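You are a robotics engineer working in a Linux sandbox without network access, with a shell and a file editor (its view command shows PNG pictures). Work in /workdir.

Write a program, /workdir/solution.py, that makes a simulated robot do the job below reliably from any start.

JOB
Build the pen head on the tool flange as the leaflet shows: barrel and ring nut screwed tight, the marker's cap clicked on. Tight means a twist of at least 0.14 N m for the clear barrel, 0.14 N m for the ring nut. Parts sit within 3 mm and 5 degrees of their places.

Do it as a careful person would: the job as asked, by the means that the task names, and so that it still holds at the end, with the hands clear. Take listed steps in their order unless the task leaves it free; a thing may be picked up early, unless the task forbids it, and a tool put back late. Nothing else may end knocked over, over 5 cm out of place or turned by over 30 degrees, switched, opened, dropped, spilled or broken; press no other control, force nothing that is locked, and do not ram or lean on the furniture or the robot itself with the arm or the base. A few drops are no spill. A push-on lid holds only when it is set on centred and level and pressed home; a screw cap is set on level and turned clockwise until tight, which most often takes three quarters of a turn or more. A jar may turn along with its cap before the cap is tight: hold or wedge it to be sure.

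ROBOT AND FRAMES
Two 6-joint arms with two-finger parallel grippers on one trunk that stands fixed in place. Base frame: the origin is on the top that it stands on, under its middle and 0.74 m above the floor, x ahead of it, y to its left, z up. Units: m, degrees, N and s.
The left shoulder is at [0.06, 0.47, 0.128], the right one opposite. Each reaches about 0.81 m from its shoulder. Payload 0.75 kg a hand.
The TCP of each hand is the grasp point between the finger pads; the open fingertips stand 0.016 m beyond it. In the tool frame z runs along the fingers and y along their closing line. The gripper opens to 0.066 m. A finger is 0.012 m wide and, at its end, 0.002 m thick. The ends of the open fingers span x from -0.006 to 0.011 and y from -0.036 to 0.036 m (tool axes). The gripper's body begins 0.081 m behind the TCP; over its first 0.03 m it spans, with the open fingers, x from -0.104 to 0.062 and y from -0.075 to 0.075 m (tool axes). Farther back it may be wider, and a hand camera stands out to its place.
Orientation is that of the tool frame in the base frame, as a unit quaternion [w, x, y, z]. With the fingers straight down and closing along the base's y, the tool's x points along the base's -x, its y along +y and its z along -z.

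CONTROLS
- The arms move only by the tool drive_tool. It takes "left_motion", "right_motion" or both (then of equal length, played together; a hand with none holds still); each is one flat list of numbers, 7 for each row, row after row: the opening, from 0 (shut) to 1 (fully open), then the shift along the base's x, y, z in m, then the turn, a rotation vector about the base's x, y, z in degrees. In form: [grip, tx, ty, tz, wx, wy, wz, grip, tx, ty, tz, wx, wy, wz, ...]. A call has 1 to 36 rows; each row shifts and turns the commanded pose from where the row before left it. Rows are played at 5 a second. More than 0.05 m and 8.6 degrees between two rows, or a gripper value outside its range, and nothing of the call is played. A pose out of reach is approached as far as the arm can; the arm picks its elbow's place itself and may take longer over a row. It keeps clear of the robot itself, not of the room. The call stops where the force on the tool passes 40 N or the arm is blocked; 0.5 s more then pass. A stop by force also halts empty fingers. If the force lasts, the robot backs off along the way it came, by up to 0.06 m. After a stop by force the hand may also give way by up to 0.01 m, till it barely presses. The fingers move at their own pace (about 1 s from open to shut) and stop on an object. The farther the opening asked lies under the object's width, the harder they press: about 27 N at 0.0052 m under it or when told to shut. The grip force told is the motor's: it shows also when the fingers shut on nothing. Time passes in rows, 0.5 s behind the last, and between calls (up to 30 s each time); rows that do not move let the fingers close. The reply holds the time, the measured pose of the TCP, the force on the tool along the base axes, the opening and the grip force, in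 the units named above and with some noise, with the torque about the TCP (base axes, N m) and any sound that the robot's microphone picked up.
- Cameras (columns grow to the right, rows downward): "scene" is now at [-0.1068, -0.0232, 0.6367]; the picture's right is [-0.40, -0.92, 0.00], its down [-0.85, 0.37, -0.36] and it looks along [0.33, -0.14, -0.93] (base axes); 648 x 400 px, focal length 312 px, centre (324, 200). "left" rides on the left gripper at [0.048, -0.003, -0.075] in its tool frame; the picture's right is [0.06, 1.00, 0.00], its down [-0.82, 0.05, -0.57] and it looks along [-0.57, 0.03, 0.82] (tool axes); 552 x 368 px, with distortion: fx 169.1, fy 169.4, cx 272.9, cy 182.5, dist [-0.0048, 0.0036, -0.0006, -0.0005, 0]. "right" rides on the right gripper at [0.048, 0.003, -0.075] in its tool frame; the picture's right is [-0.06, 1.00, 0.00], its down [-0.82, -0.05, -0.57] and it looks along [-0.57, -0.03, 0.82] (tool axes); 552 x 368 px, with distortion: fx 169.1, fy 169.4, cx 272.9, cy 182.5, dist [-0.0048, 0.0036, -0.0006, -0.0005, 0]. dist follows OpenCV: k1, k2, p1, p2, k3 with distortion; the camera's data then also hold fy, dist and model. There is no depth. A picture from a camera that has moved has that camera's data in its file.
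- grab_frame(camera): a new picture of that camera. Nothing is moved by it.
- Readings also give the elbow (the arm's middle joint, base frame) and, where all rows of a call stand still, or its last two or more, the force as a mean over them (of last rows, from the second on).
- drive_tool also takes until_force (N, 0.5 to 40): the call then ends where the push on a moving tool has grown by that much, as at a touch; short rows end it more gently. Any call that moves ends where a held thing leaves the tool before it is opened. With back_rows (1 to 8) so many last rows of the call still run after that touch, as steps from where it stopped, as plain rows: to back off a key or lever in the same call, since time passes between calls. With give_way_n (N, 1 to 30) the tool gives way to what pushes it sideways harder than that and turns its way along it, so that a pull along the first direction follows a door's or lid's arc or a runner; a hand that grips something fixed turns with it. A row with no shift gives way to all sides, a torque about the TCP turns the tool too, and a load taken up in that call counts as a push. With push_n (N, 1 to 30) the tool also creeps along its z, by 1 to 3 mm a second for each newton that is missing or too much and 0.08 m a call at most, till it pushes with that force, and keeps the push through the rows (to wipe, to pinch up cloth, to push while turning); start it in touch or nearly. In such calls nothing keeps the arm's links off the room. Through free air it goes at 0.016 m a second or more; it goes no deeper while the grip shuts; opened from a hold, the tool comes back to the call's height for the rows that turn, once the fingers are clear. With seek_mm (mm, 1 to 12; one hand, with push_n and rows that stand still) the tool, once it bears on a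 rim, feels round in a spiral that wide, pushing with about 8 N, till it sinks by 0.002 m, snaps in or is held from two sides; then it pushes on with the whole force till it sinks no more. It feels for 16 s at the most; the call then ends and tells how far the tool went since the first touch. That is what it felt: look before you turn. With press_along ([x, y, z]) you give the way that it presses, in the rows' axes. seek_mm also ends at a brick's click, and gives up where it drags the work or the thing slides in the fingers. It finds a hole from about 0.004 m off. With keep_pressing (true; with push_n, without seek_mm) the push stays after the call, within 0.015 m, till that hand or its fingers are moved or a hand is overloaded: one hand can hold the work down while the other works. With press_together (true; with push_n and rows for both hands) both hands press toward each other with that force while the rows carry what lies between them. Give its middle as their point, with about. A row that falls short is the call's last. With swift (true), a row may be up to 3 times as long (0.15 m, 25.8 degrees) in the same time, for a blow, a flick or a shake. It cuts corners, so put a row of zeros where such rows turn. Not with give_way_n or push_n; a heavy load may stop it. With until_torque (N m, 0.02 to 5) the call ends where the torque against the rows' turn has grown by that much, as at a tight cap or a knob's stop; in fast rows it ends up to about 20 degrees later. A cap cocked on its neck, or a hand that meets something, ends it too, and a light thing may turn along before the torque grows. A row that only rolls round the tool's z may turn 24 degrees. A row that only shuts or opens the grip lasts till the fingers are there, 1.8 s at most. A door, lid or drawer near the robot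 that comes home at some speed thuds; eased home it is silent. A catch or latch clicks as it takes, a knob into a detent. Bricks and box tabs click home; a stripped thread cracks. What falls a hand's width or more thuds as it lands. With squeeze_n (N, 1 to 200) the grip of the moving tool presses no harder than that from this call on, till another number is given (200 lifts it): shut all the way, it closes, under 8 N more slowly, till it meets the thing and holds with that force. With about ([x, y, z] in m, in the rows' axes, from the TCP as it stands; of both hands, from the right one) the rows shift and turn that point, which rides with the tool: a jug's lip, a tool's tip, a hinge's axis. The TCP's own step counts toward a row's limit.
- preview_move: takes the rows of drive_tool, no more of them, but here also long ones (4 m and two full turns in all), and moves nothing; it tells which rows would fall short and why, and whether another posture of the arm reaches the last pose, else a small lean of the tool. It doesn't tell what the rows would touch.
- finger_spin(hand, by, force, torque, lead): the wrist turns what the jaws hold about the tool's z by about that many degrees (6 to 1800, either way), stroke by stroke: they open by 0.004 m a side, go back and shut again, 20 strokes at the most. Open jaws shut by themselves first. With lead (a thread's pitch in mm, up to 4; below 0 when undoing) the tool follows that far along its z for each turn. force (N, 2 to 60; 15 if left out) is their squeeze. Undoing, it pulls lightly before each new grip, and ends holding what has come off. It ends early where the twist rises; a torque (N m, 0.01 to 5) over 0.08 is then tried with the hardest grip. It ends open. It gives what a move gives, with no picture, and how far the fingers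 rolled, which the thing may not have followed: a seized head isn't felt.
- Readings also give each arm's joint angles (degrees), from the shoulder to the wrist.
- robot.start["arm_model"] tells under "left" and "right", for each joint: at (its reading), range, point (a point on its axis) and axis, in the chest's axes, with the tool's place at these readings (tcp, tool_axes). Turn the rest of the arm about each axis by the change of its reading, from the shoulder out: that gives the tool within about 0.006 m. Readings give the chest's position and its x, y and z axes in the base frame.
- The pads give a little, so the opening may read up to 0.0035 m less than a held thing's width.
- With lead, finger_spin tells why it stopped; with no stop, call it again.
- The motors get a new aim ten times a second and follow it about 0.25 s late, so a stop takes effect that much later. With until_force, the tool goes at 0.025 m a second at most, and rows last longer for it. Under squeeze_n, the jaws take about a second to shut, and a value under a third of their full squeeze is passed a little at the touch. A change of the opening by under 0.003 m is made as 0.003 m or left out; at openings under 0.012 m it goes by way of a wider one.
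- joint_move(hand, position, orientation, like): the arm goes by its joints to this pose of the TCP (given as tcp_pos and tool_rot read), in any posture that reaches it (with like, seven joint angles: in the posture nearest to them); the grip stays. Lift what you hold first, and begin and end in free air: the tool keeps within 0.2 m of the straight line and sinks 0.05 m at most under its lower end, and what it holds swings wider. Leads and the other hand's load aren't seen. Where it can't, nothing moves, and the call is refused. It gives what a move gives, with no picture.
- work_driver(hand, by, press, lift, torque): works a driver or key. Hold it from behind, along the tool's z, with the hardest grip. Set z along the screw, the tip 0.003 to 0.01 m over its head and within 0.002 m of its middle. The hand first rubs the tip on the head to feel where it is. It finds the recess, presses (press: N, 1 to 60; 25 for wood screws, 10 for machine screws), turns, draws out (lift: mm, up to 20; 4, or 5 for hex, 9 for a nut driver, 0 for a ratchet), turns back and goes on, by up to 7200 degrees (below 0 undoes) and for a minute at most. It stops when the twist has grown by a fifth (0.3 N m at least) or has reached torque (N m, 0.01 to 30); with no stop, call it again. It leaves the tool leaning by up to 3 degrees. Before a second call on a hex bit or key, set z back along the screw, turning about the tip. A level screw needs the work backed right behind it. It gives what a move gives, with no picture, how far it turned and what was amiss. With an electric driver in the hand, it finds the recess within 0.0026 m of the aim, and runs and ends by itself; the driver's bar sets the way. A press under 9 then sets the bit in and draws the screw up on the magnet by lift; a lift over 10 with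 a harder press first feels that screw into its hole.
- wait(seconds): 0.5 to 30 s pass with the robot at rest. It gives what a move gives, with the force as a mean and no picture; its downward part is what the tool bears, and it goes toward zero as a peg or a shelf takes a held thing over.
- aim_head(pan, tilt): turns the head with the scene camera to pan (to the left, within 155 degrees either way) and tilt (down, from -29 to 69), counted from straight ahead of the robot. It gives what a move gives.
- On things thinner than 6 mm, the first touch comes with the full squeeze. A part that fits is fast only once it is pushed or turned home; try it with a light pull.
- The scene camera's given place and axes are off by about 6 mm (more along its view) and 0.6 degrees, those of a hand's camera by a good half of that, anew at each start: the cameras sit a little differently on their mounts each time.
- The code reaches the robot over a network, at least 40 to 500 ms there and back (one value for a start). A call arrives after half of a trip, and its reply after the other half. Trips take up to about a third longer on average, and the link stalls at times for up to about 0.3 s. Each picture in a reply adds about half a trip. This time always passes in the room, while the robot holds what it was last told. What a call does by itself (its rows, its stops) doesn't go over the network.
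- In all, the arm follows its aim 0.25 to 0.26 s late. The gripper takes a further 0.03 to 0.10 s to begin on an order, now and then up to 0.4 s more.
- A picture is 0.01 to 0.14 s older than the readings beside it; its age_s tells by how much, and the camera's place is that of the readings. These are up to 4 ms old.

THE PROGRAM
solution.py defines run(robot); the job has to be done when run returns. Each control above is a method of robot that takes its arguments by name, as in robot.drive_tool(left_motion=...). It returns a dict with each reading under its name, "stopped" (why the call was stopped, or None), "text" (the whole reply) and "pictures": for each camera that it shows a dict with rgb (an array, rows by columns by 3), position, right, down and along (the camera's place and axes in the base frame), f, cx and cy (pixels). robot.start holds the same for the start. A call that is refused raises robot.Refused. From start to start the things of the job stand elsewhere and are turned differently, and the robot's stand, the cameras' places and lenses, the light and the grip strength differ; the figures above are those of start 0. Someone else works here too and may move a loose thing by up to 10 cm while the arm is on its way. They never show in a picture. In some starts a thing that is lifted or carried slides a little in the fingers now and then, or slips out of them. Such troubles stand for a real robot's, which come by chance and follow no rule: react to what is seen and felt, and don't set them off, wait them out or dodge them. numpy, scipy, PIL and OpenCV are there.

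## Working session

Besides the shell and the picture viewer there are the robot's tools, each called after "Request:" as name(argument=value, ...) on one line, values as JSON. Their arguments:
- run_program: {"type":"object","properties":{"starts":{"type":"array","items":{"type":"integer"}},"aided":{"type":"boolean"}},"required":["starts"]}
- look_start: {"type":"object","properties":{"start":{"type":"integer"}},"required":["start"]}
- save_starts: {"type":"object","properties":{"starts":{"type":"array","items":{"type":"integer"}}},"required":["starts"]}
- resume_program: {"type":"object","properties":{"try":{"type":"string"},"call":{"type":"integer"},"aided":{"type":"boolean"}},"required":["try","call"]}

Start 0 reads:
clock: 0.0
left_tcp_pos: [0.2989, 0.4698, 0.247]
left_tool_rot: [-0.008, -0.002, 1.0, 0.001]
left_force: [0.1, -0.2, -0.2]
left_moment: [0.02, 0.03, -0.04]
left_grip_width: 0.066
left_gripper_force: 0.0
left_joint angles: [0.1, -22.0, 0.0, 108.5, -0.1, 94.5, 0.3]
left_elbow: [0.0029, 0.47, 0.4291]
right_tcp_pos: [0.3101, -0.4769, 0.2533]
right_tool_rot: [-0.008, -0.006, 1.0, -0.001]
right_force: [-0.7, -0.5, 0.1]
right_moment: [-0.03, 0.05, -0.01]
right_grip_width: 0.066
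right_gripper_force: 0.1
right_joint angles: [-1.5, -19.9, 0.0, 105.6, -0.1, 95.3, -2.2]
right_elbow: [0.0139, -0.469, 0.4301]
chest position: [0.0, 0.0001, 0.1278]
chest axes: [[1.0, 0.0004, 0.0], [-0.0004, 1.0, 0.0], [0.0, 0.0, 1.0]]
head pan, tilt: [-23.5, 68.8]
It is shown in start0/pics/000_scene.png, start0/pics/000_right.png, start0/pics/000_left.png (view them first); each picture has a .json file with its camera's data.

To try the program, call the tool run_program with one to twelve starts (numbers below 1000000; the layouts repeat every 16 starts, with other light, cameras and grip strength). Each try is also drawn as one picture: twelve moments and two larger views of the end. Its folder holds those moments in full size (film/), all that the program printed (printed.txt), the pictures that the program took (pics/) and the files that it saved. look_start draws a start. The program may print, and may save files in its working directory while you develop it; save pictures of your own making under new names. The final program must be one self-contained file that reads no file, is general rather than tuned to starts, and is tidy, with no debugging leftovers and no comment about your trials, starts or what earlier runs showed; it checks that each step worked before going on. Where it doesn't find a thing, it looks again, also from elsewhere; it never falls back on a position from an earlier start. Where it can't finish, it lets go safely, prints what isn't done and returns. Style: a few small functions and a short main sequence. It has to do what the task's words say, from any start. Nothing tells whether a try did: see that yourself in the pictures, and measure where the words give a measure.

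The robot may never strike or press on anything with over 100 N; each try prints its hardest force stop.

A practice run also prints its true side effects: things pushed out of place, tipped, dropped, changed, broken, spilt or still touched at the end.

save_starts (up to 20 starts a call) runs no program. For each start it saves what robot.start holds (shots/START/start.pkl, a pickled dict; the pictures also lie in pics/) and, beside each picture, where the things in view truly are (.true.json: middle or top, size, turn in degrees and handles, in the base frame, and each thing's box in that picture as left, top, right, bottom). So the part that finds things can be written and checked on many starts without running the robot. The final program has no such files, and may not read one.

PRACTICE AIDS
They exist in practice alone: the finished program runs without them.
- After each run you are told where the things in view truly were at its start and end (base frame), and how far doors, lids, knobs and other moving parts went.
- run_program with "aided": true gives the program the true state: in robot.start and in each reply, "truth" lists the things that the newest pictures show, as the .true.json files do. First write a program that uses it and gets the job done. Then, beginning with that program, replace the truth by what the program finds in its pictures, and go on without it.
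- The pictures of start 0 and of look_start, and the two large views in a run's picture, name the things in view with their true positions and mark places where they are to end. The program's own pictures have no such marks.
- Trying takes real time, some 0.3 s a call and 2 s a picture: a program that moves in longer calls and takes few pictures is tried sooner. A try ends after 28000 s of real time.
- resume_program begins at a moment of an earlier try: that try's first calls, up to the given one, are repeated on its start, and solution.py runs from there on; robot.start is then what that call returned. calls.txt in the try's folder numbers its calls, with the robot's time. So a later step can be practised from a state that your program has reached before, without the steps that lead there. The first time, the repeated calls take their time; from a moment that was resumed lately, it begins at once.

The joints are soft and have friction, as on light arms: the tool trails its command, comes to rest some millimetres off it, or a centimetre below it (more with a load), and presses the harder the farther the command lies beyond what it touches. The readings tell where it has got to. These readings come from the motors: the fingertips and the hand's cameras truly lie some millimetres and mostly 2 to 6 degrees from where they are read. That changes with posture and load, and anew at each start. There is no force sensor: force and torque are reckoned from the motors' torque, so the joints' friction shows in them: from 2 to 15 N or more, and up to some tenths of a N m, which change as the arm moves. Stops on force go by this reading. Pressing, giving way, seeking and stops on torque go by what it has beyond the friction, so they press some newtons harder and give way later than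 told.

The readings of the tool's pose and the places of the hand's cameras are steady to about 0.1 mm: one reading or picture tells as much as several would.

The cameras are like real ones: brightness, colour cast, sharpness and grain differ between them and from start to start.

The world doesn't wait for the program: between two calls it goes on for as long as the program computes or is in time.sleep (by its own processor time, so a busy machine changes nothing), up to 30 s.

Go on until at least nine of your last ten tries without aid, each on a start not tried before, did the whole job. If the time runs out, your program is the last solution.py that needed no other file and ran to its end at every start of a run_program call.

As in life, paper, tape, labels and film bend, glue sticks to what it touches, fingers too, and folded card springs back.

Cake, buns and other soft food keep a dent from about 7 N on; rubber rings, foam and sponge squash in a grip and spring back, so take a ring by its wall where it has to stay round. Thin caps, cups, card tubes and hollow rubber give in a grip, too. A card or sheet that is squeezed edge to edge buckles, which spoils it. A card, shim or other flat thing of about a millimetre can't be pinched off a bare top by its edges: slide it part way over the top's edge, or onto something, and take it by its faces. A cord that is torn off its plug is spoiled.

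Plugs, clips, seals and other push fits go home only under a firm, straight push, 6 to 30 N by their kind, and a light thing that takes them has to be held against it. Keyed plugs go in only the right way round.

```bash
cd /workdir; ls -laR . | head -50; cat start0/pics/*.json; nproc; python3 -V; pip list 2>/dev/null
```

```text
.:
total 16
drwxr-xr-x  4 agent agent 4096 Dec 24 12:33 .
drwxr-xr-x 22 root  root  4096 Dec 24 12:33 ..
drwxr-xr-x  2 agent agent 4096 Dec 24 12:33 pics
drwxr-xr-x  3 agent agent 4096 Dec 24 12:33 start0

./pics:
total 8
drwxr-xr-x 2 agent agent 4096 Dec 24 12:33 .
drwxr-xr-x 4 agent agent 4096 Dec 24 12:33 ..

./start0:
total 12
drwxr-xr-x 3 agent agent 4096 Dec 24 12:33 .
drwxr-xr-x 4 agent agent 4096 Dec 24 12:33 ..
drwxr-xr-x 2 agent agent 4096 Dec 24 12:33 pics

./start0/pics:
total 840
drwxr-xr-x 2 agent agent   4096 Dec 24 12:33 .
drwxr-xr-x 3 agent agent   4096 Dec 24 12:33 ..
-rw-r--r-- 1 agent agent    276 Jan  1  1970 000_left.json
-rw-r--r-- 1 agent agent 209231 Jan  1  1970 000_left.png
-rw-r--r-- 1 agent agent    281 Jan  1  1970 000_right.json
-rw-r--r-- 1 agent agent 250434 Jan  1  1970 000_right.png
-rw-r--r-- 1 agent agent    198 Jan  1  1970 000_scene.json
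-rw-r--r-- 1 agent agent 368813 Jan  1  1970 000_scene.png
{"position": [0.2513, 0.4672, 0.3226], "right": [-0.0645, 0.9979, 0.0025], "down": [0.8264, 0.052, 0.5607], "along": [0.5594, 0.0383, -0.828], "f": 169.1, "cx": 272.9, "cy": 182.5, "fy": 169.4, "dist": [-0.0048, 0.0036, -0.0006, -0.0005, 0], "model": "radial", "age_s": 0.051}{"position": [0.2642, -0.4745, 0.3289], "right": [0.0483, 0.9988, -0.0025], "down": [0.8268, -0.0386, 0.5611], "along": [0.5604, -0.0292, -0.8277], "f": 169.1, "cx": 272.9, "cy": 182.5, "fy": 169.4, "dist": [-0.0048, 0.0036, -0.0006, -0.0005, 0], "model": "radial", "age_s": 0.041}{"position": [-0.1068, -0.0232, 0.6367], "right": [-0.3981, -0.9174, 0.0], "down": [-0.855, 0.371, -0.3624], "along": [0.3324, -0.1442, -0.932], "f": 311.8, "cx": 324.0, "cy": 200.0, "age_s": 0.021}2
Python 3.13.15
```

View /workdir/start0/pics/000_scene.png

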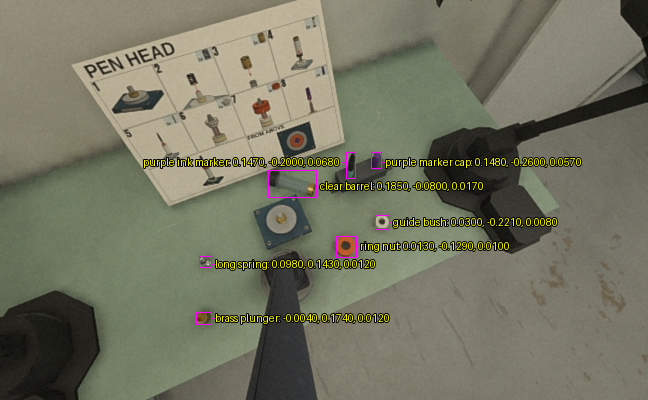

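View /workdir/start0/pics/000_right.png

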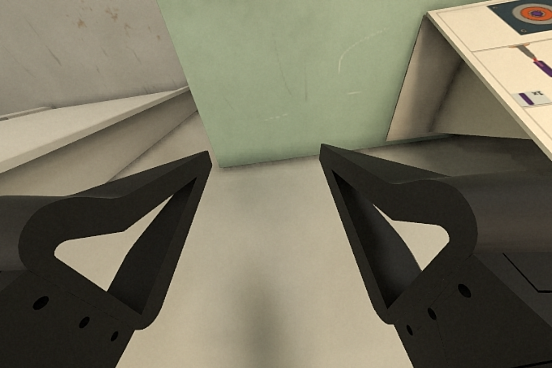

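View /workdir/start0/pics/000_left.png

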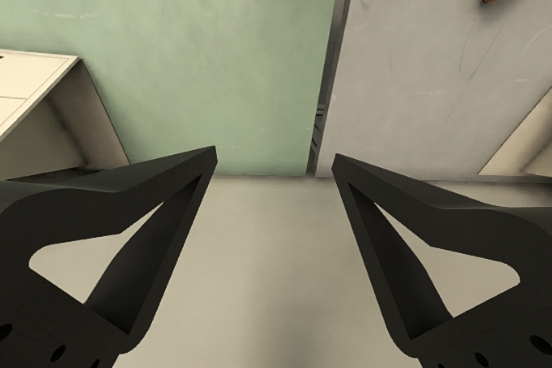

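Request:
save_starts(starts=[0,1,2,3,4,5,6,7,8,9,10,11,12,13,14,15])

```text
shots/0: start.pkl, pics/000_scene.true.json, pics/000_right.true.json, pics/000_left.true.json
shots/1: start.pkl, pics/000_scene.true.json, pics/000_right.true.json, pics/000_left.true.json
shots/2: start.pkl, pics/000_scene.true.json, pics/000_right.true.json, pics/000_left.true.json
shots/3: start.pkl, pics/000_scene.true.json, pics/000_right.true.json, pics/000_left.true.json
shots/4: start.pkl, pics/000_scene.true.json, pics/000_right.true.json, pics/000_left.true.json
shots/5: start.pkl, pics/000_scene.true.json, pics/000_right.true.json, pics/000_left.true.json
shots/6: start.pkl, pics/000_scene.true.json, pics/000_right.true.json, pics/000_left.true.json
shots/7: start.pkl, pics/000_scene.true.json, pics/000_right.true.json, pics/000_left.true.json
shots/8: start.pkl, pics/000_scene.true.json, pics/000_right.true.json, pics/000_left.true.json
shots/9: start.pkl, pics/000_scene.true.json, pics/000_right.true.json, pics/000_left.true.json
shots/10: start.pkl, pics/000_scene.true.json, pics/000_right.true.json, pics/000_left.true.json
shots/11: start.pkl, pics/000_scene.true.json, pics/000_right.true.json, pics/000_left.true.json
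shots/12: start.pkl, pics/000_scene.true.json, pics/000_right.true.json, pics/000_left.true.json
shots/13: start.pkl, pics/000_scene.true.json, pics/000_right.true.json, pics/000_left.true.json
shots/14: start.pkl, pics/000_scene.true.json, pics/000_right.true.json, pics/000_left.true.json
shots/15: start.pkl, pics/000_scene.true.json, pics/000_right.true.json, pics/000_left.true.json
```

Request:
look_start(start=1)

```text
clock: 0.0
left_tcp_pos: [0.3, 0.4695, 0.3121]
left_tool_rot: [-0.008, 0.0, 1.0, 0.001]
left_force: [-0.7, -0.2, -0.3]
left_moment: [-0.03, -0.01, 0.0]
left_grip_width: 0.066
left_gripper_force: 0.0
left_joint angles: [0.2, -19.8, 0.0, 94.1, -0.1, 106.6, 0.1]
left_elbow: [0.014, 0.47, 0.4299]
right_tcp_pos: [0.2672, -0.3223, 0.3186]
right_tool_rot: [-0.007, -0.002, 1.0, -0.004]
right_force: [0.2, 0.2, -0.8]
right_moment: [-0.04, -0.02, 0.01]
right_grip_width: 0.066
right_gripper_force: 0.0
right_joint angles: [35.5, -16.8, 0.0, 90.2, 0.0, 107.6, 35.3]
right_elbow: [0.0362, -0.487, 0.4319]
chest position: [0.0001, 0.0, 0.1279]
chest axes: [[1.0, 0.0004, 0.0], [-0.0004, 1.0, 0.0], [0.0, 0.0, 1.0]]
head pan, tilt: [-2.0, 63.9]
pictures: runs/002_start1/pics/000_scene.png, runs/002_start1/pics/000_right.png, runs/002_start1/pics/000_left.png
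```

```bash
cd /workdir; cat shots/0/pics/000_scene.true.json; echo; ls shots/0/pics; python3 -c "
import pickle
s=pickle.load(open('shots/0/start.pkl','rb'))
for k,v in s.items():
    if k=='pictures':
        for c,p in v.items(): print(c,{a:(b if a!='rgb' else b.shape) for a,b in p.items()})
    else: print(k,':',v)
"; python3 -c "import cv2,scipy,numpy;print(cv2.__version__,scipy.__version__,numpy.__version__)"; free -g; which gcc g++ cc; python3 -c "import torch"; python3 -c "import matplotlib"; python3 -c "import sklearn"
```

```text
{"time_s": 0.0, "things": [{"name": "long spring", "centre": [0.098, 0.143, 0.012], "size": [0.017, 0.016, 0.024], "yaw": 157.0, "tilt": 0, "foot_top_z": [0.0, 0.024], "box": [199, 256, 211, 267]}, {"name": "brass plunger", "centre": [-0.004, 0.174, 0.012], "size": [0.021, 0.021, 0.024], "yaw": -79.0, "tilt": 0, "foot_top_z": [0.0, 0.024], "box": [196, 312, 211, 324]}, {"name": "purple ink marker", "centre": [0.147, -0.2, 0.068], "size": [0.013, 0.013, 0.128], "yaw": -90.0, "tilt": 0, "foot_top_z": [0.004, 0.132], "box": [346, 152, 355, 178]}, {"name": "guide bush", "centre": [0.03, -0.221, 0.008], "size": [0.029, 0.029, 0.016], "yaw": 104.0, "tilt": 0, "foot_top_z": [0.0, 0.016], "box": [375, 215, 389, 229]}, {"name": "clear barrel", "centre": [0.185, -0.08, 0.017], "size": [0.036, 0.036, 0.1], "yaw": -49.0, "tilt": 92, "foot_top_z": [-0.007, 0.04], "box": [268, 170, 316, 197]}, {"name": "ring nut", "centre": [0.013, -0.129, 0.01], "size": [0.04, 0.04, 0.02], "yaw": 75.0, "tilt": 0, "foot_top_z": [0.0, 0.02], "box": [336, 236, 356, 257]}, {"name": "purple marker cap", "centre": [0.148, -0.26, 0.057], "size": [0.015, 0.017, 0.046], "yaw": -90.0, "tilt": 0, "foot_top_z": [0.034, 0.08], "box": [371, 152, 381, 168]}]}
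000_left.json
000_left.png
000_left.true.json
000_right.json
000_right.png
000_right.true.json
000_scene.json
000_scene.png
000_scene.true.json
stopped : None
text : clock: 0.0
left_tcp_pos: [0.2989, 0.4698, 0.247]
left_tool_rot: [-0.008, -0.002, 1.0, 0.001]
left_force: [0.1, -0.2, -0.2]
left_moment: [0.02, 0.03, -0.04]
left_grip_width: 0.066
left_gripper_force: 0.0
left_joint angles: [0.1, -22.0, 0.0, 108.5, -0.1, 94.5, 0.3]
left_elbow: [0.0029, 0.47, 0.4291]
right_tcp_pos: [0.3101, -0.4769, 0.2533]
right_tool_rot: [-0.008, -0.006, 1.0, -0.001]
right_force: [-0.7, -0.5, 0.1]
right_moment: [-0.03, 0.05, -0.01]
right_grip_width: 0.066
right_gripper_force: 0.1
right_joint angles: [-1.5, -19.9, 0.0, 105.6, -0.1, 95.3, -2.2]
right_elbow: [0.0139, -0.469, 0.4301]
chest position: [0.0, 0.0001, 0.1278]
chest axes: [[1.0, 0.0004, 0.0], [-0.0004, 1.0, 0.0], [0.0, 0.0, 1.0]]
head pan, tilt: [-23.5, 68.8]
clock : 0.0
left_tcp_pos : [0.2989, 0.4698, 0.247]
left_tool_rot : [-0.008, -0.002, 1.0, 0.001]
left_force : [0.1, -0.2, -0.2]
left_moment : [0.02, 0.03, -0.04]
left_grip_width : 0.066
left_gripper_force : 0.0
left_joint angles : [0.1, -22.0, 0.0, 108.5, -0.1, 94.5, 0.3]
left_elbow : [0.0029, 0.47, 0.4291]
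right_tcp_pos : [0.3101, -0.4769, 0.2533]
right_tool_rot : [-0.008, -0.006, 1.0, -0.001]
right_force : [-0.7, -0.5, 0.1]
right_moment : [-0.03, 0.05, -0.01]
right_grip_width : 0.066
right_gripper_force : 0.1
right_joint angles : [-1.5, -19.9, 0.0, 105.6, -0.1, 95.3, -2.2]
right_elbow : [0.0139, -0.469, 0.4301]
chest position : [0.0, 0.0001, 0.1278]
chest axes : [[1.0, 0.0004, 0.0], [-0.0004, 1.0, 0.0], [0.0, 0.0, 1.0]]
head pan, tilt : [-23.5, 68.8]
scene {'position': array([-0.1068, -0.0232,  0.6367]), 'right': array([-0.3981, -0.9174,  0.    ]), 'down': array([-0.855 ,  0.371 , -0.3624]), 'along': array([ 0.3324, -0.1442, -0.932 ]), 'f': 311.8, 'cx': 324.0, 'cy': 200.0, 'age_s': 0.021, 'rgb': (400, 648, 3)}
right {'position': array([ 0.2642, -0.4745,  0.3289]), 'right': array([ 0.0483,  0.9988, -0.0025]), 'down': array([ 0.8268, -0.0386,  0.5611]), 'along': array([ 0.5604, -0.0292, -0.8277]), 'f': 169.1, 'cx': 272.9, 'cy': 182.5, 'fy': 169.4, 'dist': array([-0.0048,  0.0036, -0.0006, -0.0005,  0.    ]), 'model': 'radial', 'age_s': 0.041, 'rgb': (368, 552, 3)}
left {'position': array([0.2513, 0.4672, 0.3226]), 'right': array([-0.0645,  0.9979,  0.0025]), 'down': array([0.8264, 0.052 , 0.5607]), 'along': array([ 0.5594,  0.0383, -0.828 ]), 'f': 169.1, 'cx': 272.9, 'cy': 182.5, 'fy': 169.4, 'dist': array([-0.0048,  0.0036, -0.0006, -0.0005,  0.    ]), 'model': 'radial', 'age_s': 0.051, 'rgb': (368, 552, 3)}
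arm_model : {'left': {'at': [0.07, -21.99, 0.0, 108.48, -0.07, 94.5, 0.26], 'range': [[-175.0, 175.0], [-104.0, 70.0], [0.0, 0.0], [2.0, 178.0], [-175.0, 175.0], [-105.0, 126.0], [-175.0, 175.0]], 'point': [[0.06, 0.47, -0.048], [0.06, 0.47, 0.0], [0.06, 0.47, 0.0], [0.0029, 0.4701, 0.3005], [0.2025, 0.4698, 0.3127], [0.3023, 0.4697, 0.3189], [0.3005, 0.4698, 0.2141]], 'axis': [[0.0, 0.0, -1.0], [0.0013, 1.0, 0.0], [0.0, 0.0, 0.0], [0.0013, 1.0, 0.0], [-0.9981, 0.0013, -0.0612], [0.0012, 1.0, 0.0012], [0.0174, -0.0012, 0.9998]], 'slides': [False, False, False, False, False, False, False], 'tcp': [0.2989, 0.4699, 0.1191], 'tool_axes': [[-0.9999, -0.0042, 0.0166], [-0.0041, 1.0, 0.0013], [-0.0166, 0.0012, -0.9999]]}, 'right': {'at': [-1.54, -19.87, 0.0, 105.58, -0.11, 95.26, -2.23], 'range': [[-175.0, 175.0], [-104.0, 70.0], [0.0, 0.0], [2.0, 178.0], [-175.0, 175.0], [-105.0, 126.0], [-175.0, 175.0]], 'point': [[0.06, -0.47, -0.048], [0.06, -0.47, 0.0], [0.06, -0.47, 0.0], [0.0141, -0.4688, 0.3024], [0.2134, -0.4741, 0.3174], [0.3131, -0.4768, 0.3249], [0.3113, -0.477, 0.2201]], 'axis': [[0.0, 0.0, 1.0], [0.0269, 0.9996, 0.0], [0.0, 0.0, 0.0], [0.0269, 0.9996, 0.0], [0.9968, -0.0269, 0.0748], [0.0271, 0.9996, -0.002], [-0.017, -0.0015, -0.9999]], 'slides': [False, False, False, False, False, False, False], 'tcp': [0.3098, -0.4771, 0.1252], 'tool_axes': [[-0.9998, -0.011, 0.0162], [-0.011, 0.9999, -0.0013], [-0.0162, -0.0015, -0.9999]]}}
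4.12.0 1.16.1 2.3.5
               total        used        free      shared  buff/cache   available
Mem:               3           0           3           0           0           3
Swap:              0           0           0which: no gcc in (/usr/local/sbin:/usr/local/bin:/usr/sbin:/usr/bin:/sbin:/bin)
which: no g++ in (/usr/local/sbin:/usr/local/bin:/usr/sbin:/usr/bin:/sbin:/bin)
which: no cc in (/usr/local/sbin:/usr/local/bin:/usr/sbin:/usr/bin:/sbin:/bin)
Traceback (most recent call last):
  File "<string>", line 1, in <module>
    import torch
ModuleNotFoundError: No module named 'torch'
Traceback (most recent call last):
  File "<string>", line 1, in <module>
    import matplotlib
ModuleNotFoundError: No module named 'matplotlib'
Traceback (most recent call last):
  File "<string>", line 1, in <module>
    import sklearn
ModuleNotFoundError: No module named 'sklearn'
```

View /workdir/runs/002_start1/pics/000_scene.png

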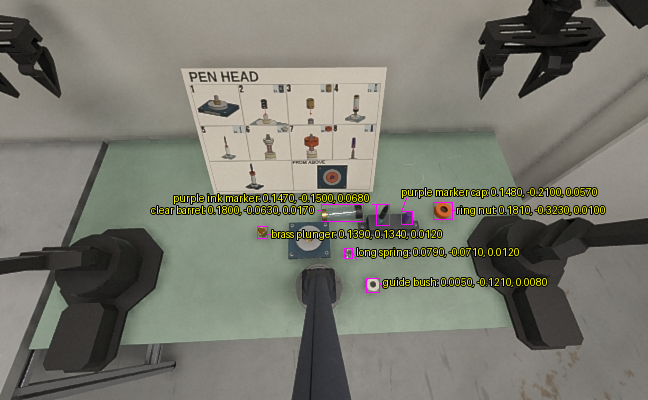

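```bash
cd /workdir; mkdir -p tmp; cat > tmp/ov.py <<'E'
import pickle, json, numpy as np, cv2
ims=[]
for i in range(16):
    s=pickle.load(open(f'shots/{i}/start.pkl','rb'))
    t=json.load(open(f'shots/{i}/pics/000_scene.true.json'))
    print(i,s['head pan, tilt'],s['pictures']['scene']['position'],s['pictures']['scene']['f'],s['left_tcp_pos'],s['right_tcp_pos'], s['chest position'], s['arm_model']['left']['point'][1], s['pictures']['left']['f'])
    for th in sorted(t['things'],key=lambda x:x['name']): print('    ',th['name'],th['centre'],th['size'],th['yaw'],th['tilt'],th['foot_top_z'])
    ims.append(s['pictures']['scene']['rgb'][:,:,::-1])
for k in range(2):
    m=np.vstack([np.hstack(ims[k*8+r*2:k*8+r*2+2]) for r in range(4)])
    cv2.imwrite(f'tmp/ov{k}.png',m)
E
python3 tmp/ov.py
```

```text
0 [-23.5, 68.8] [-0.1068 -0.0232  0.6367] 311.8 [0.2989, 0.4698, 0.247] [0.3101, -0.4769, 0.2533] [0.0, 0.0001, 0.1278] [0.06, 0.47, 0.0] 169.1
     brass plunger [-0.004, 0.174, 0.012] [0.021, 0.021, 0.024] -79.0 0 [0.0, 0.024]
     clear barrel [0.185, -0.08, 0.017] [0.036, 0.036, 0.1] -49.0 92 [-0.007, 0.04]
     guide bush [0.03, -0.221, 0.008] [0.029, 0.029, 0.016] 104.0 0 [0.0, 0.016]
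     long spring [0.098, 0.143, 0.012] [0.017, 0.016, 0.024] 157.0 0 [0.0, 0.024]
     purple ink marker [0.147, -0.2, 0.068] [0.013, 0.013, 0.128] -90.0 0 [0.004, 0.132]
     purple marker cap [0.148, -0.26, 0.057] [0.015, 0.017, 0.046] -90.0 0 [0.034, 0.08]
     ring nut [0.013, -0.129, 0.01] [0.04, 0.04, 0.02] 75.0 0 [0.0, 0.02]
1 [-2.0, 63.9] [-0.0954 -0.0022  0.642 ] 269.1 [0.3, 0.4695, 0.3121] [0.2672, -0.3223, 0.3186] [0.0001, 0.0, 0.1279] [0.06, 0.47, 0.0] 169.1
     brass plunger [0.139, 0.134, 0.012] [0.021, 0.021, 0.024] 120.0 0 [0.0, 0.024]
     clear barrel [0.18, -0.063, 0.017] [0.036, 0.036, 0.1] 93.0 92 [-0.003, 0.037]
     guide bush [0.005, -0.121, 0.008] [0.029, 0.029, 0.016] 152.0 0 [0.0, 0.016]
     long spring [0.079, -0.071, 0.012] [0.017, 0.016, 0.024] -80.0 0 [0.0, 0.024]
     purple ink marker [0.147, -0.15, 0.068] [0.013, 0.013, 0.128] -90.0 0 [0.004, 0.132]
     purple marker cap [0.148, -0.21, 0.057] [0.015, 0.017, 0.046] -90.0 0 [0.034, 0.08]
     ring nut [0.181, -0.323, 0.01] [0.04, 0.04, 0.02] 21.0 0 [0.0, 0.02]
2 [10.7, 70.9] [-0.1059  0.0102  0.6347] 258.5 [0.3235, 0.1417, 0.2261] [0.2681, -0.1064, 0.2267] [0.0001, 0.0, 0.1278] [0.06, 0.47, 0.0] 169.1
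     brass plunger [0.147, 0.22, 0.012] [0.021, 0.021, 0.024] -133.0 0 [0.0, 0.024]
     clear barrel [0.073, 0.184, 0.017] [0.036, 0.036, 0.1] 60.0 92 [-0.003, 0.037]
     guide bush [0.068, -0.232, 0.008] [0.029, 0.029, 0.016] -48.0 0 [0.0, 0.016]
     leaflet [0.31, -0.043, 0.133] [0.42, 0.193, 0.265] -95.0 0 [0.0, 0.265]
     long spring [0.076, 0.318, 0.012] [0.017, 0.016, 0.024] 145.0 0 [0.0, 0.024]
     purple ink marker [0.147, -0.2, 0.068] [0.013, 0.013, 0.128] -90.0 0 [0.004, 0.132]
     purple marker cap [0.148, -0.26, 0.057] [0.015, 0.017, 0.046] -90.0 0 [0.034, 0.08]
     ring nut [-0.007, -0.216, 0.01] [0.04, 0.04, 0.02] -52.0 0 [0.0, 0.02]
3 [-30.2, 68.8] [-0.1098 -0.0292  0.6367] 286.3 [0.299, 0.469, 0.2435] [0.3033, -0.3816, 0.2495] [0.0001, -0.0002, 0.1282] [0.06, 0.47, 0.0] 169.1
     brass plunger [0.074, 0.177, 0.012] [0.021, 0.021, 0.024] -16.0 0 [0.0, 0.024]
     clear barrel [0.057, -0.162, 0.017] [0.036, 0.036, 0.1] -147.0 92 [-0.003, 0.037]
     guide bush [0.16, -0.13, 0.008] [0.029, 0.029, 0.016] -134.0 0 [0.0, 0.016]
     leaflet [0.338, -0.03, 0.133] [0.42, 0.193, 0.265] -90.0 0 [0.0, 0.265]
     long spring [0.165, 0.144, 0.012] [0.017, 0.016, 0.024] -50.0 0 [0.0, 0.024]
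     purple ink marker [0.147, -0.2, 0.068] [0.013, 0.013, 0.128] -90.0 0 [0.004, 0.132]
     purple marker cap [0.148, -0.26, 0.057] [0.015, 0.017, 0.046] -90.0 0 [0.034, 0.08]
     ring nut [-0.033, -0.19, 0.01] [0.04, 0.04, 0.02] 11.0 0 [0.0, 0.02]
4 [3.4, 68.8] [-0.1021  0.0034  0.6367] 270.5 [0.2995, 0.4698, 0.2885] [0.2538, -0.3837, 0.2948] [0.0, 0.0001, 0.128] [0.06, 0.47, 0.0] 169.1
     brass plunger [0.139, 0.176, 0.012] [0.021, 0.021, 0.024] 139.0 0 [0.0, 0.024]
     clear barrel [0.046, 0.136, 0.017] [0.036, 0.036, 0.1] -32.0 92 [-0.003, 0.037]
     guide bush [0.062, -0.274, 0.008] [0.029, 0.029, 0.016] -143.0 0 [0.0, 0.016]
     leaflet [0.293, 0.011, 0.133] [0.42, 0.193, 0.265] -85.0 0 [0.0, 0.265]
     long spring [0.086, -0.136, 0.012] [0.017, 0.016, 0.024] 104.0 0 [0.0, 0.024]
     purple ink marker [0.147, -0.2, 0.068] [0.013, 0.013, 0.128] -90.0 0 [0.004, 0.132]
     purple marker cap [0.148, -0.26, 0.057] [0.015, 0.017, 0.046] -90.0 0 [0.034, 0.08]
     ring nut [0.064, -0.189, 0.01] [0.04, 0.04, 0.02] 105.0 0 [0.0, 0.02]
5 [-5.3, 68.8] [-0.1022 -0.0054  0.6367] 325.2 [0.2983, 0.4699, 0.2479] [0.2909, -0.3686, 0.2536] [-0.0, -0.0001, 0.1279] [0.06, 0.47, 0.0] 169.1
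     brass plunger [0.039, 0.226, 0.012] [0.021, 0.021, 0.024] 16.0 0 [0.0, 0.024]
     clear barrel [0.168, -0.094, 0.017] [0.036, 0.036, 0.1] 17.0 92 [-0.003, 0.037]
     guide bush [0.198, -0.008, 0.008] [0.029, 0.029, 0.016] -20.0 0 [0.0, 0.016]
     leaflet [0.336, -0.04, 0.133] [0.42, 0.193, 0.265] -91.0 0 [0.0, 0.265]
     long spring [0.192, 0.109, 0.012] [0.017, 0.016, 0.024] -17.0 0 [0.0, 0.024]
     purple ink marker [0.147, -0.2, 0.068] [0.013, 0.013, 0.128] -90.0 0 [0.004, 0.132]
     purple marker cap [0.148, -0.26, 0.057] [0.015, 0.017, 0.046] -90.0 0 [0.034, 0.08]
     ring nut [0.035, -0.188, 0.01] [0.04, 0.04, 0.02] -69.0 0 [0.0, 0.02]
6 [-10.5, 68.8] [-0.1029 -0.0106  0.6367] 280.6 [0.3048, 0.1805, 0.2878] [0.2739, -0.0859, 0.2257] [0.0, -0.0001, 0.1279] [0.06, 0.47, 0.0] 169.1
     brass plunger [-0.056, 0.161, 0.012] [0.021, 0.021, 0.024] 116.0 0 [0.0, 0.024]
     clear barrel [0.105, 0.093, 0.017] [0.036, 0.036, 0.1] -8.0 92 [-0.003, 0.037]
     guide bush [0.013, -0.188, 0.008] [0.029, 0.029, 0.016] -97.0 0 [0.0, 0.016]
     leaflet [0.312, -0.102, 0.133] [0.42, 0.193, 0.265] -91.0 0 [0.0, 0.265]
     long spring [0.054, 0.278, 0.012] [0.017, 0.016, 0.024] 118.0 0 [0.0, 0.024]
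     purple ink marker [0.147, -0.15, 0.068] [0.013, 0.013, 0.128] -90.0 0 [0.004, 0.132]
     purple marker cap [0.148, -0.21, 0.057] [0.015, 0.017, 0.046] -90.0 0 [0.034, 0.08]
     ring nut [-0.014, -0.103, 0.01] [0.04, 0.04, 0.02] -130.0 0 [0.0, 0.02]
7 [-23.1, 68.8] [-0.1066 -0.0229  0.6367] 260.8 [0.2988, 0.4702, 0.2437] [0.3088, -0.3736, 0.2503] [0.0001, 0.0, 0.1279] [0.06, 0.47, 0.0] 169.1
     brass plunger [-0.045, -0.203, 0.012] [0.021, 0.021, 0.024] -53.0 0 [0.0, 0.024]
     clear barrel [0.036, 0.162, 0.017] [0.036, 0.036, 0.1] -52.0 92 [-0.003, 0.037]
     guide bush [0.164, 0.051, 0.008] [0.029, 0.029, 0.016] 138.0 0 [0.0, 0.016]
     leaflet [0.323, -0.016, 0.133] [0.42, 0.193, 0.265] -90.0 0 [0.0, 0.265]
     long spring [0.19, -0.111, 0.012] [0.017, 0.016, 0.024] 101.0 0 [0.0, 0.024]
     purple ink marker [0.147, -0.2, 0.068] [0.013, 0.013, 0.128] -90.0 0 [0.004, 0.132]
     purple marker cap [0.148, -0.26, 0.057] [0.015, 0.017, 0.046] -90.0 0 [0.034, 0.08]
     ring nut [0.003, -0.125, 0.01] [0.04, 0.04, 0.02] 60.0 0 [0.0, 0.02]
8 [-10.0, 65.7] [-0.0987 -0.0109  0.64  ] 261.2 [0.2992, 0.4689, 0.2711] [0.2659, -0.3227, 0.2774] [-0.0, 0.0, 0.128] [0.06, 0.47, 0.0] 169.1
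     brass plunger [-0.033, 0.165, 0.012] [0.021, 0.021, 0.024] 55.0 0 [0.0, 0.024]
     clear barrel [0.19, 0.008, 0.017] [0.036, 0.036, 0.1] -97.0 92 [-0.003, 0.037]
     guide bush [0.189, -0.186, 0.008] [0.029, 0.029, 0.016] -14.0 0 [0.0, 0.016]
     leaflet [0.344, 0.049, 0.133] [0.42, 0.193, 0.265] -92.0 0 [0.0, 0.265]
     long spring [0.077, -0.105, 0.012] [0.017, 0.016, 0.024] 62.0 0 [0.0, 0.024]
     purple ink marker [0.147, -0.15, 0.068] [0.013, 0.013, 0.128] -90.0 0 [0.004, 0.132]
     purple marker cap [0.148, -0.21, 0.057] [0.015, 0.017, 0.046] -90.0 0 [0.034, 0.08]
     ring nut [0.185, 0.135, 0.01] [0.04, 0.04, 0.02] 21.0 0 [0.0, 0.02]
9 [-17.7, 68.8] [-0.1047 -0.0176  0.6367] 250.6 [0.299, 0.4689, 0.2629] [0.2868, -0.39, 0.2682] [0.0002, 0.0001, 0.128] [0.06, 0.47, 0.0] 169.1
     brass plunger [0.088, 0.107, 0.012] [0.021, 0.021, 0.024] 111.0 0 [0.0, 0.024]
     clear barrel [0.088, -0.15, 0.017] [0.036, 0.036, 0.1] -65.0 92 [-0.003, 0.037]
     guide bush [0.158, 0.081, 0.008] [0.029, 0.029, 0.016] 36.0 0 [0.0, 0.016]
     leaflet [0.348, -0.01, 0.133] [0.42, 0.193, 0.265] -89.0 0 [0.0, 0.265]
     long spring [0.135, 0.184, 0.012] [0.017, 0.016, 0.024] -130.0 0 [0.0, 0.024]
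     purple ink marker [0.147, -0.2, 0.068] [0.013, 0.013, 0.128] -90.0 0 [0.004, 0.132]
     purple marker cap [0.148, -0.26, 0.057] [0.015, 0.017, 0.046] -90.0 0 [0.034, 0.08]
     ring nut [0.108, -0.358, 0.01] [0.04, 0.04, 0.02] 6.0 0 [0.0, 0.02]
10 [-8.3, 62.4] [-0.0942 -0.0096  0.6436] 277.9 [0.2848, 0.0464, 0.225] [0.3202, -0.2683, 0.2503] [-0.0, 0.0, 0.128] [0.06, 0.47, 0.0] 169.1
     brass plunger [0.081, -0.203, 0.012] [0.021, 0.021, 0.024] 161.0 0 [0.0, 0.024]
     clear barrel [0.105, 0.096, 0.017] [0.036, 0.036, 0.1] -65.0 92 [-0.003, 0.037]
     guide bush [0.205, 0.042, 0.008] [0.029, 0.029, 0.016] -88.0 0 [0.0, 0.016]
     leaflet [0.345, -0.027, 0.133] [0.42, 0.193, 0.265] -91.0 0 [0.0, 0.265]
     long spring [0.033, 0.201, 0.012] [0.017, 0.016, 0.024] -143.0 0 [0.0, 0.024]
     purple ink marker [0.147, -0.2, 0.068] [0.013, 0.013, 0.128] -90.0 0 [0.004, 0.132]
     purple marker cap [0.148, -0.26, 0.057] [0.015, 0.017, 0.046] -90.0 0 [0.034, 0.08]
     ring nut [0.205, -0.326, 0.01] [0.04, 0.04, 0.02] -41.0 0 [0.0, 0.02]
11 [-8.4, 66.4] [-0.0993 -0.009   0.6392] 323.0 [0.3002, 0.4698, 0.3243] [0.3253, -0.4689, 0.3324] [0.0001, -0.0001, 0.1281] [0.06, 0.47, 0.0] 169.1
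     brass plunger [0.048, 0.261, 0.012] [0.021, 0.021, 0.024] -1.0 0 [0.0, 0.024]
     clear barrel [0.111, 0.109, 0.017] [0.036, 0.036, 0.1] 160.0 92 [-0.003, 0.037]
     guide bush [-0.028, -0.084, 0.008] [0.029, 0.029, 0.016] -31.0 0 [0.0, 0.016]
     long spring [0.023, 0.102, 0.012] [0.017, 0.016, 0.024] 55.0 0 [0.0, 0.024]
     purple ink marker [0.147, -0.2, 0.068] [0.013, 0.013, 0.128] -90.0 0 [0.004, 0.132]
     purple marker cap [0.148, -0.26, 0.057] [0.015, 0.017, 0.046] -90.0 0 [0.034, 0.08]
     ring nut [0.053, -0.167, 0.01] [0.04, 0.04, 0.02] 40.0 0 [0.0, 0.02]
12 [8.1, 68.5] [-0.1022  0.0082  0.637 ] 308.9 [0.2829, 0.062, 0.2945] [0.2851, -0.2095, 0.3155] [0.0001, 0.0001, 0.1281] [0.06, 0.47, 0.0] 169.1
     brass plunger [-0.037, 0.196, 0.012] [0.021, 0.021, 0.024] -159.0 0 [0.0, 0.024]
     clear barrel [0.074, 0.207, 0.017] [0.036, 0.036, 0.1] 46.0 92 [-0.003, 0.037]
     guide bush [0.066, -0.181, 0.008] [0.029, 0.029, 0.016] -101.0 0 [0.0, 0.016]
     leaflet [0.339, -0.045, 0.133] [0.42, 0.193, 0.265] -91.0 0 [0.0, 0.265]
     long spring [0.103, 0.12, 0.012] [0.017, 0.016, 0.024] 70.0 0 [0.0, 0.024]
     purple ink marker [0.147, -0.2, 0.068] [0.013, 0.013, 0.128] -90.0 0 [0.004, 0.132]
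     purple marker cap [0.148, -0.26, 0.057] [0.015, 0.017, 0.046] -90.0 0 [0.034, 0.08]
     ring nut [0.022, -0.096, 0.01] [0.04, 0.04, 0.02] 87.0 0 [0.0, 0.02]
13 [-11.5, 68.6] [-0.1029 -0.0117  0.6369] 252.2 [0.3003, 0.4702, 0.3243] [0.2913, -0.3598, 0.3363] [-0.0, 0.0, 0.1281] [0.06, 0.47, 0.0] 169.1
     brass plunger [0.014, 0.115, 0.012] [0.021, 0.021, 0.024] -52.0 0 [0.0, 0.024]
     clear barrel [0.095, -0.117, 0.017] [0.036, 0.036, 0.1] 156.0 92 [-0.003, 0.037]
     guide bush [0.264, -0.279, 0.008] [0.029, 0.029, 0.016] 2.0 0 [0.0, 0.016]
     leaflet [0.322, -0.003, 0.133] [0.42, 0.193, 0.265] -91.0 0 [0.0, 0.265]
     long spring [0.011, 0.16, 0.012] [0.017, 0.016, 0.024] -117.0 0 [0.0, 0.024]
     purple ink marker [0.147, -0.2, 0.068] [0.013, 0.013, 0.128] -90.0 0 [0.004, 0.132]
     purple marker cap [0.148, -0.26, 0.057] [0.015, 0.017, 0.046] -90.0 0 [0.034, 0.08]
     ring nut [0.155, 0.076, 0.01] [0.04, 0.04, 0.02] -43.0 0 [0.0, 0.02]
14 [12.8, 68.8] [-0.1034  0.0128  0.6367] 286.5 [0.3002, 0.4711, 0.324] [0.2723, -0.3187, 0.3446] [0.0, 0.0001, 0.1278] [0.06, 0.47, 0.0] 169.1
     brass plunger [0.002, 0.33, 0.012] [0.021, 0.021, 0.024] -180.0 0 [0.0, 0.024]
     clear barrel [0.095, 0.154, 0.017] [0.036, 0.036, 0.1] 130.0 92 [-0.003, 0.037]
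     guide bush [-0.023, -0.243, 0.008] [0.029, 0.029, 0.016] -23.0 0 [0.0, 0.016]
     long spring [0.105, -0.066, 0.012] [0.017, 0.016, 0.024] 74.0 0 [0.0, 0.024]
     purple ink marker [0.147, -0.15, 0.068] [0.013, 0.013, 0.128] -90.0 0 [0.004, 0.132]
     purple marker cap [0.148, -0.21, 0.057] [0.015, 0.017, 0.046] -90.0 0 [0.034, 0.08]
     ring nut [0.278, -0.219, 0.01] [0.04, 0.04, 0.02] 47.0 0 [0.0, 0.02]
15 [12.8, 68.8] [-0.1034  0.0128  0.6367] 266.1 [0.2992, 0.4691, 0.2764] [0.2778, -0.4084, 0.2829] [0.0002, -0.0001, 0.1281] [0.06, 0.47, 0.0] 169.1
     brass plunger [0.042, 0.092, 0.012] [0.021, 0.021, 0.024] 154.0 0 [0.0, 0.024]
     clear barrel [0.156, 0.187, 0.017] [0.036, 0.036, 0.1] -65.0 92 [-0.003, 0.037]
     guide bush [0.103, -0.133, 0.008] [0.029, 0.029, 0.016] -115.0 0 [0.0, 0.016]
     leaflet [0.348, -0.051, 0.133] [0.42, 0.193, 0.265] -89.0 0 [0.0, 0.265]
     long spring [0.196, -0.14, 0.012] [0.017, 0.016, 0.024] -148.0 0 [0.0, 0.024]
     purple ink marker [0.147, -0.2, 0.068] [0.013, 0.013, 0.128] -90.0 0 [0.004, 0.132]
     purple marker cap [0.148, -0.26, 0.057] [0.015, 0.017, 0.046] -90.0 0 [0.034, 0.08]
     ring nut [-0.002, -0.105, 0.01] [0.04, 0.04, 0.02] 118.0 0 [0.0, 0.02]
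```

View /workdir/tmp/ov0.png

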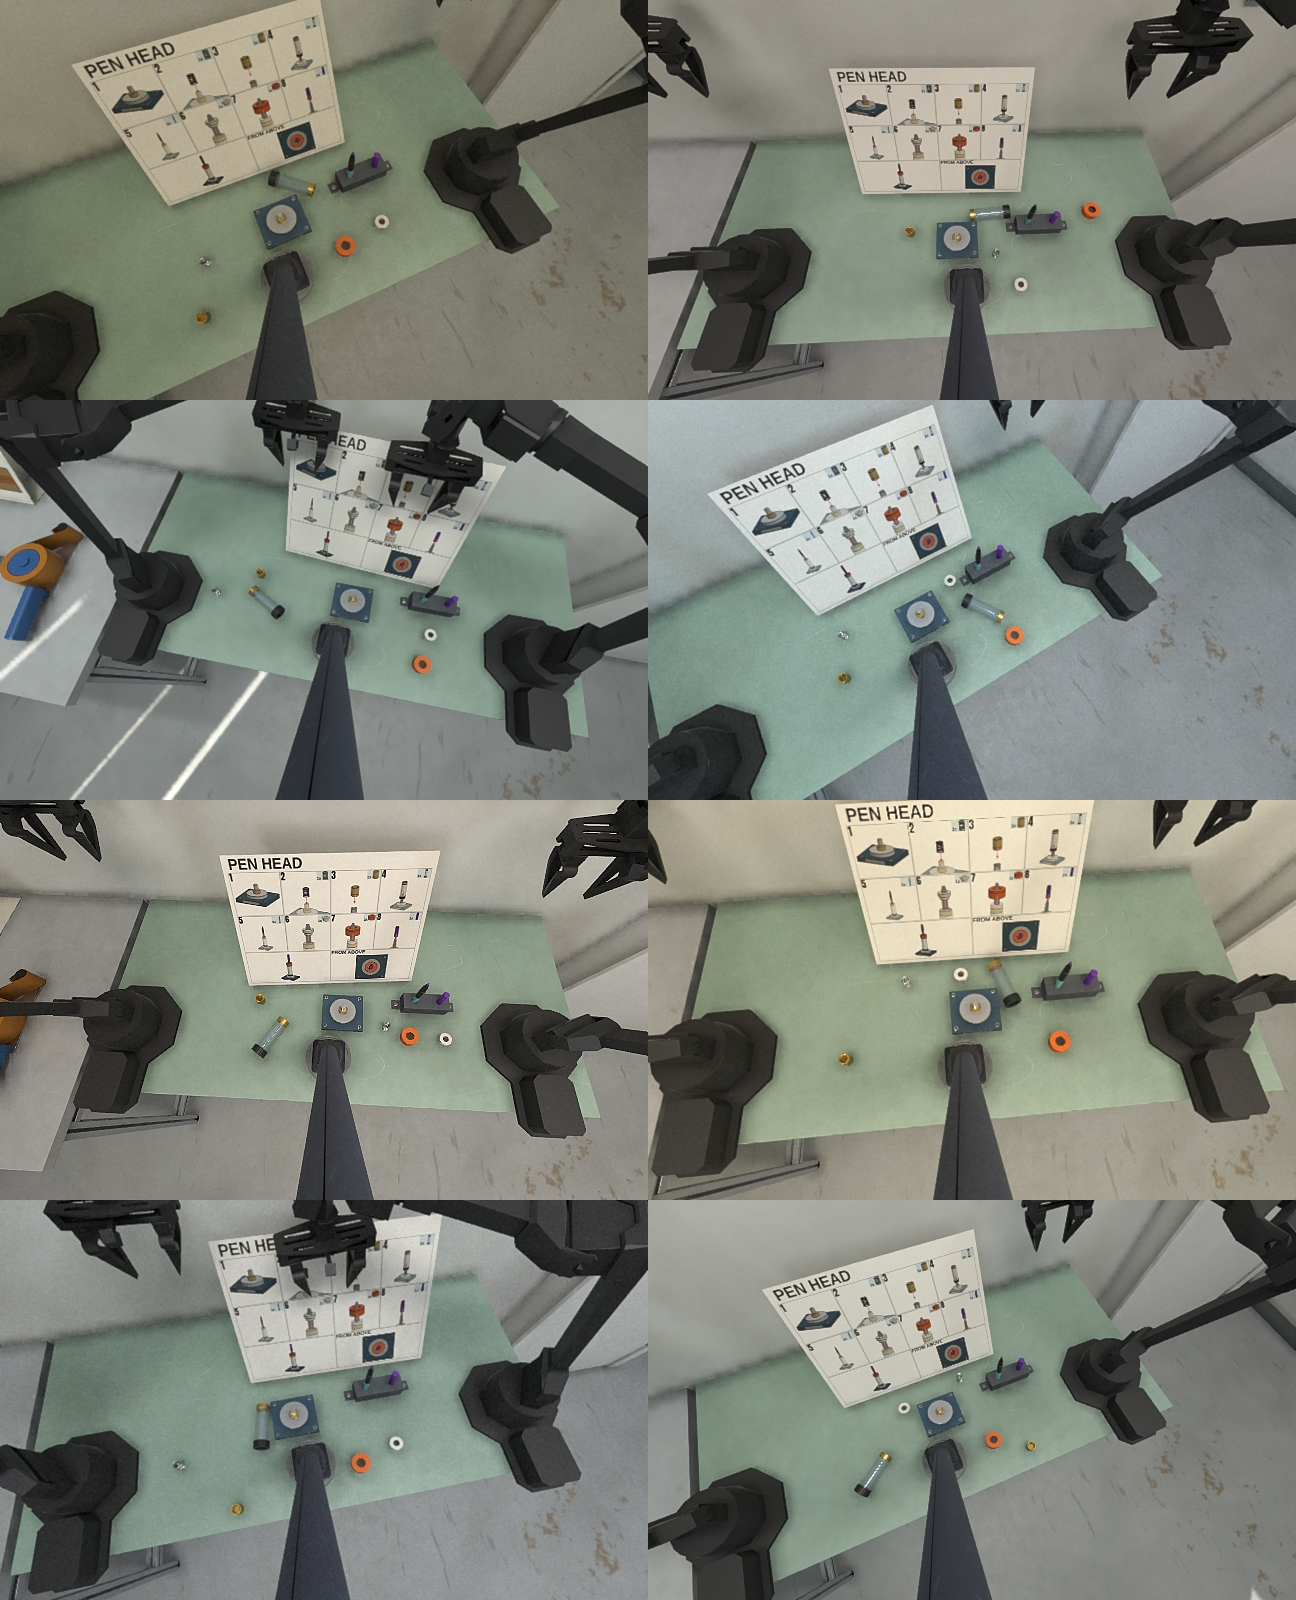

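View /workdir/tmp/ov1.png

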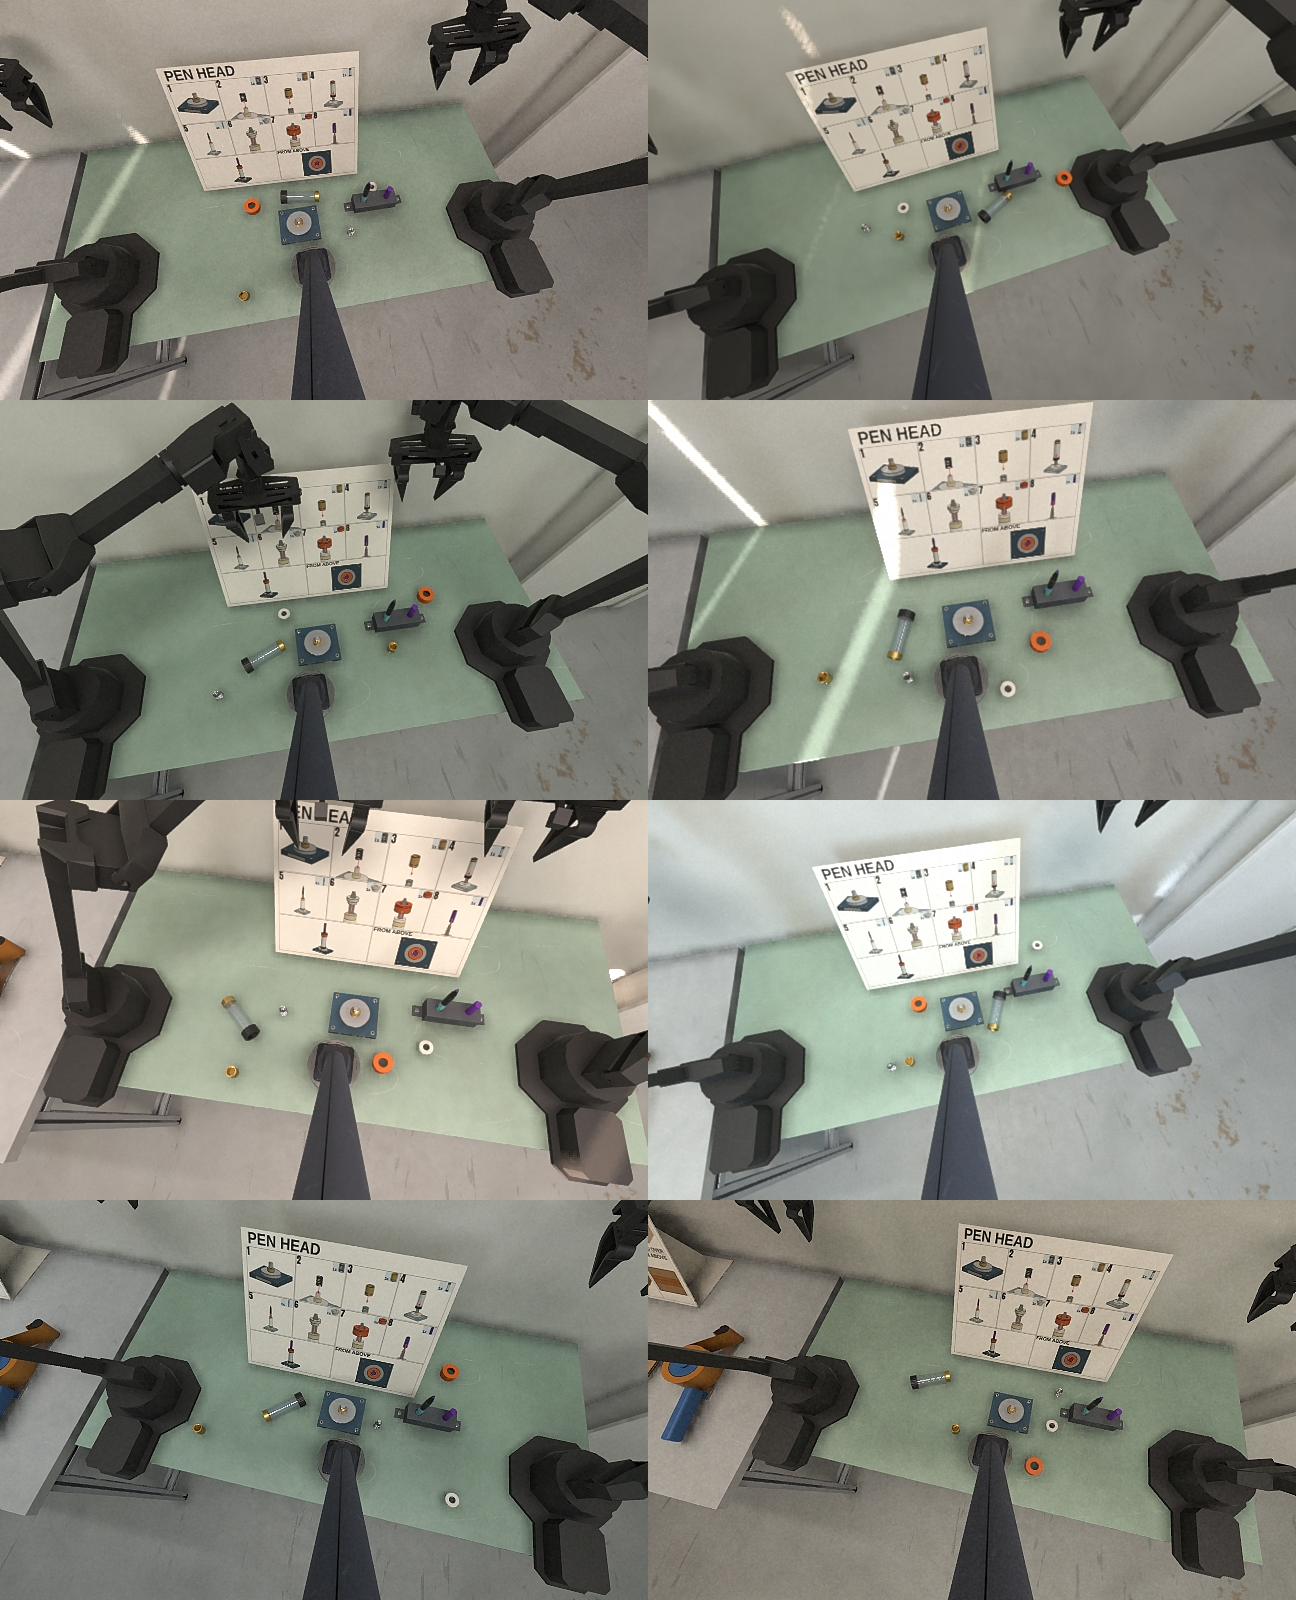

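```bash
cd /workdir; python3 -c "
import cv2
im=cv2.imread('shots/5/pics/000_scene.png')
cv2.imwrite('tmp/a.png',cv2.resize(im[0:300,170:520],None,fx=4,fy=4,interpolation=cv2.INTER_CUBIC))
import numpy as np
ims=[cv2.imread(f'shots/{i}/pics/000_{c}.png') for i in (2,6,10,12) for c in ('left','right')]
cv2.imwrite('tmp/b.png',np.vstack([np.hstack(ims[k*2:k*2+2]) for k in range(4)]))
"
```

```text
(no output)
```

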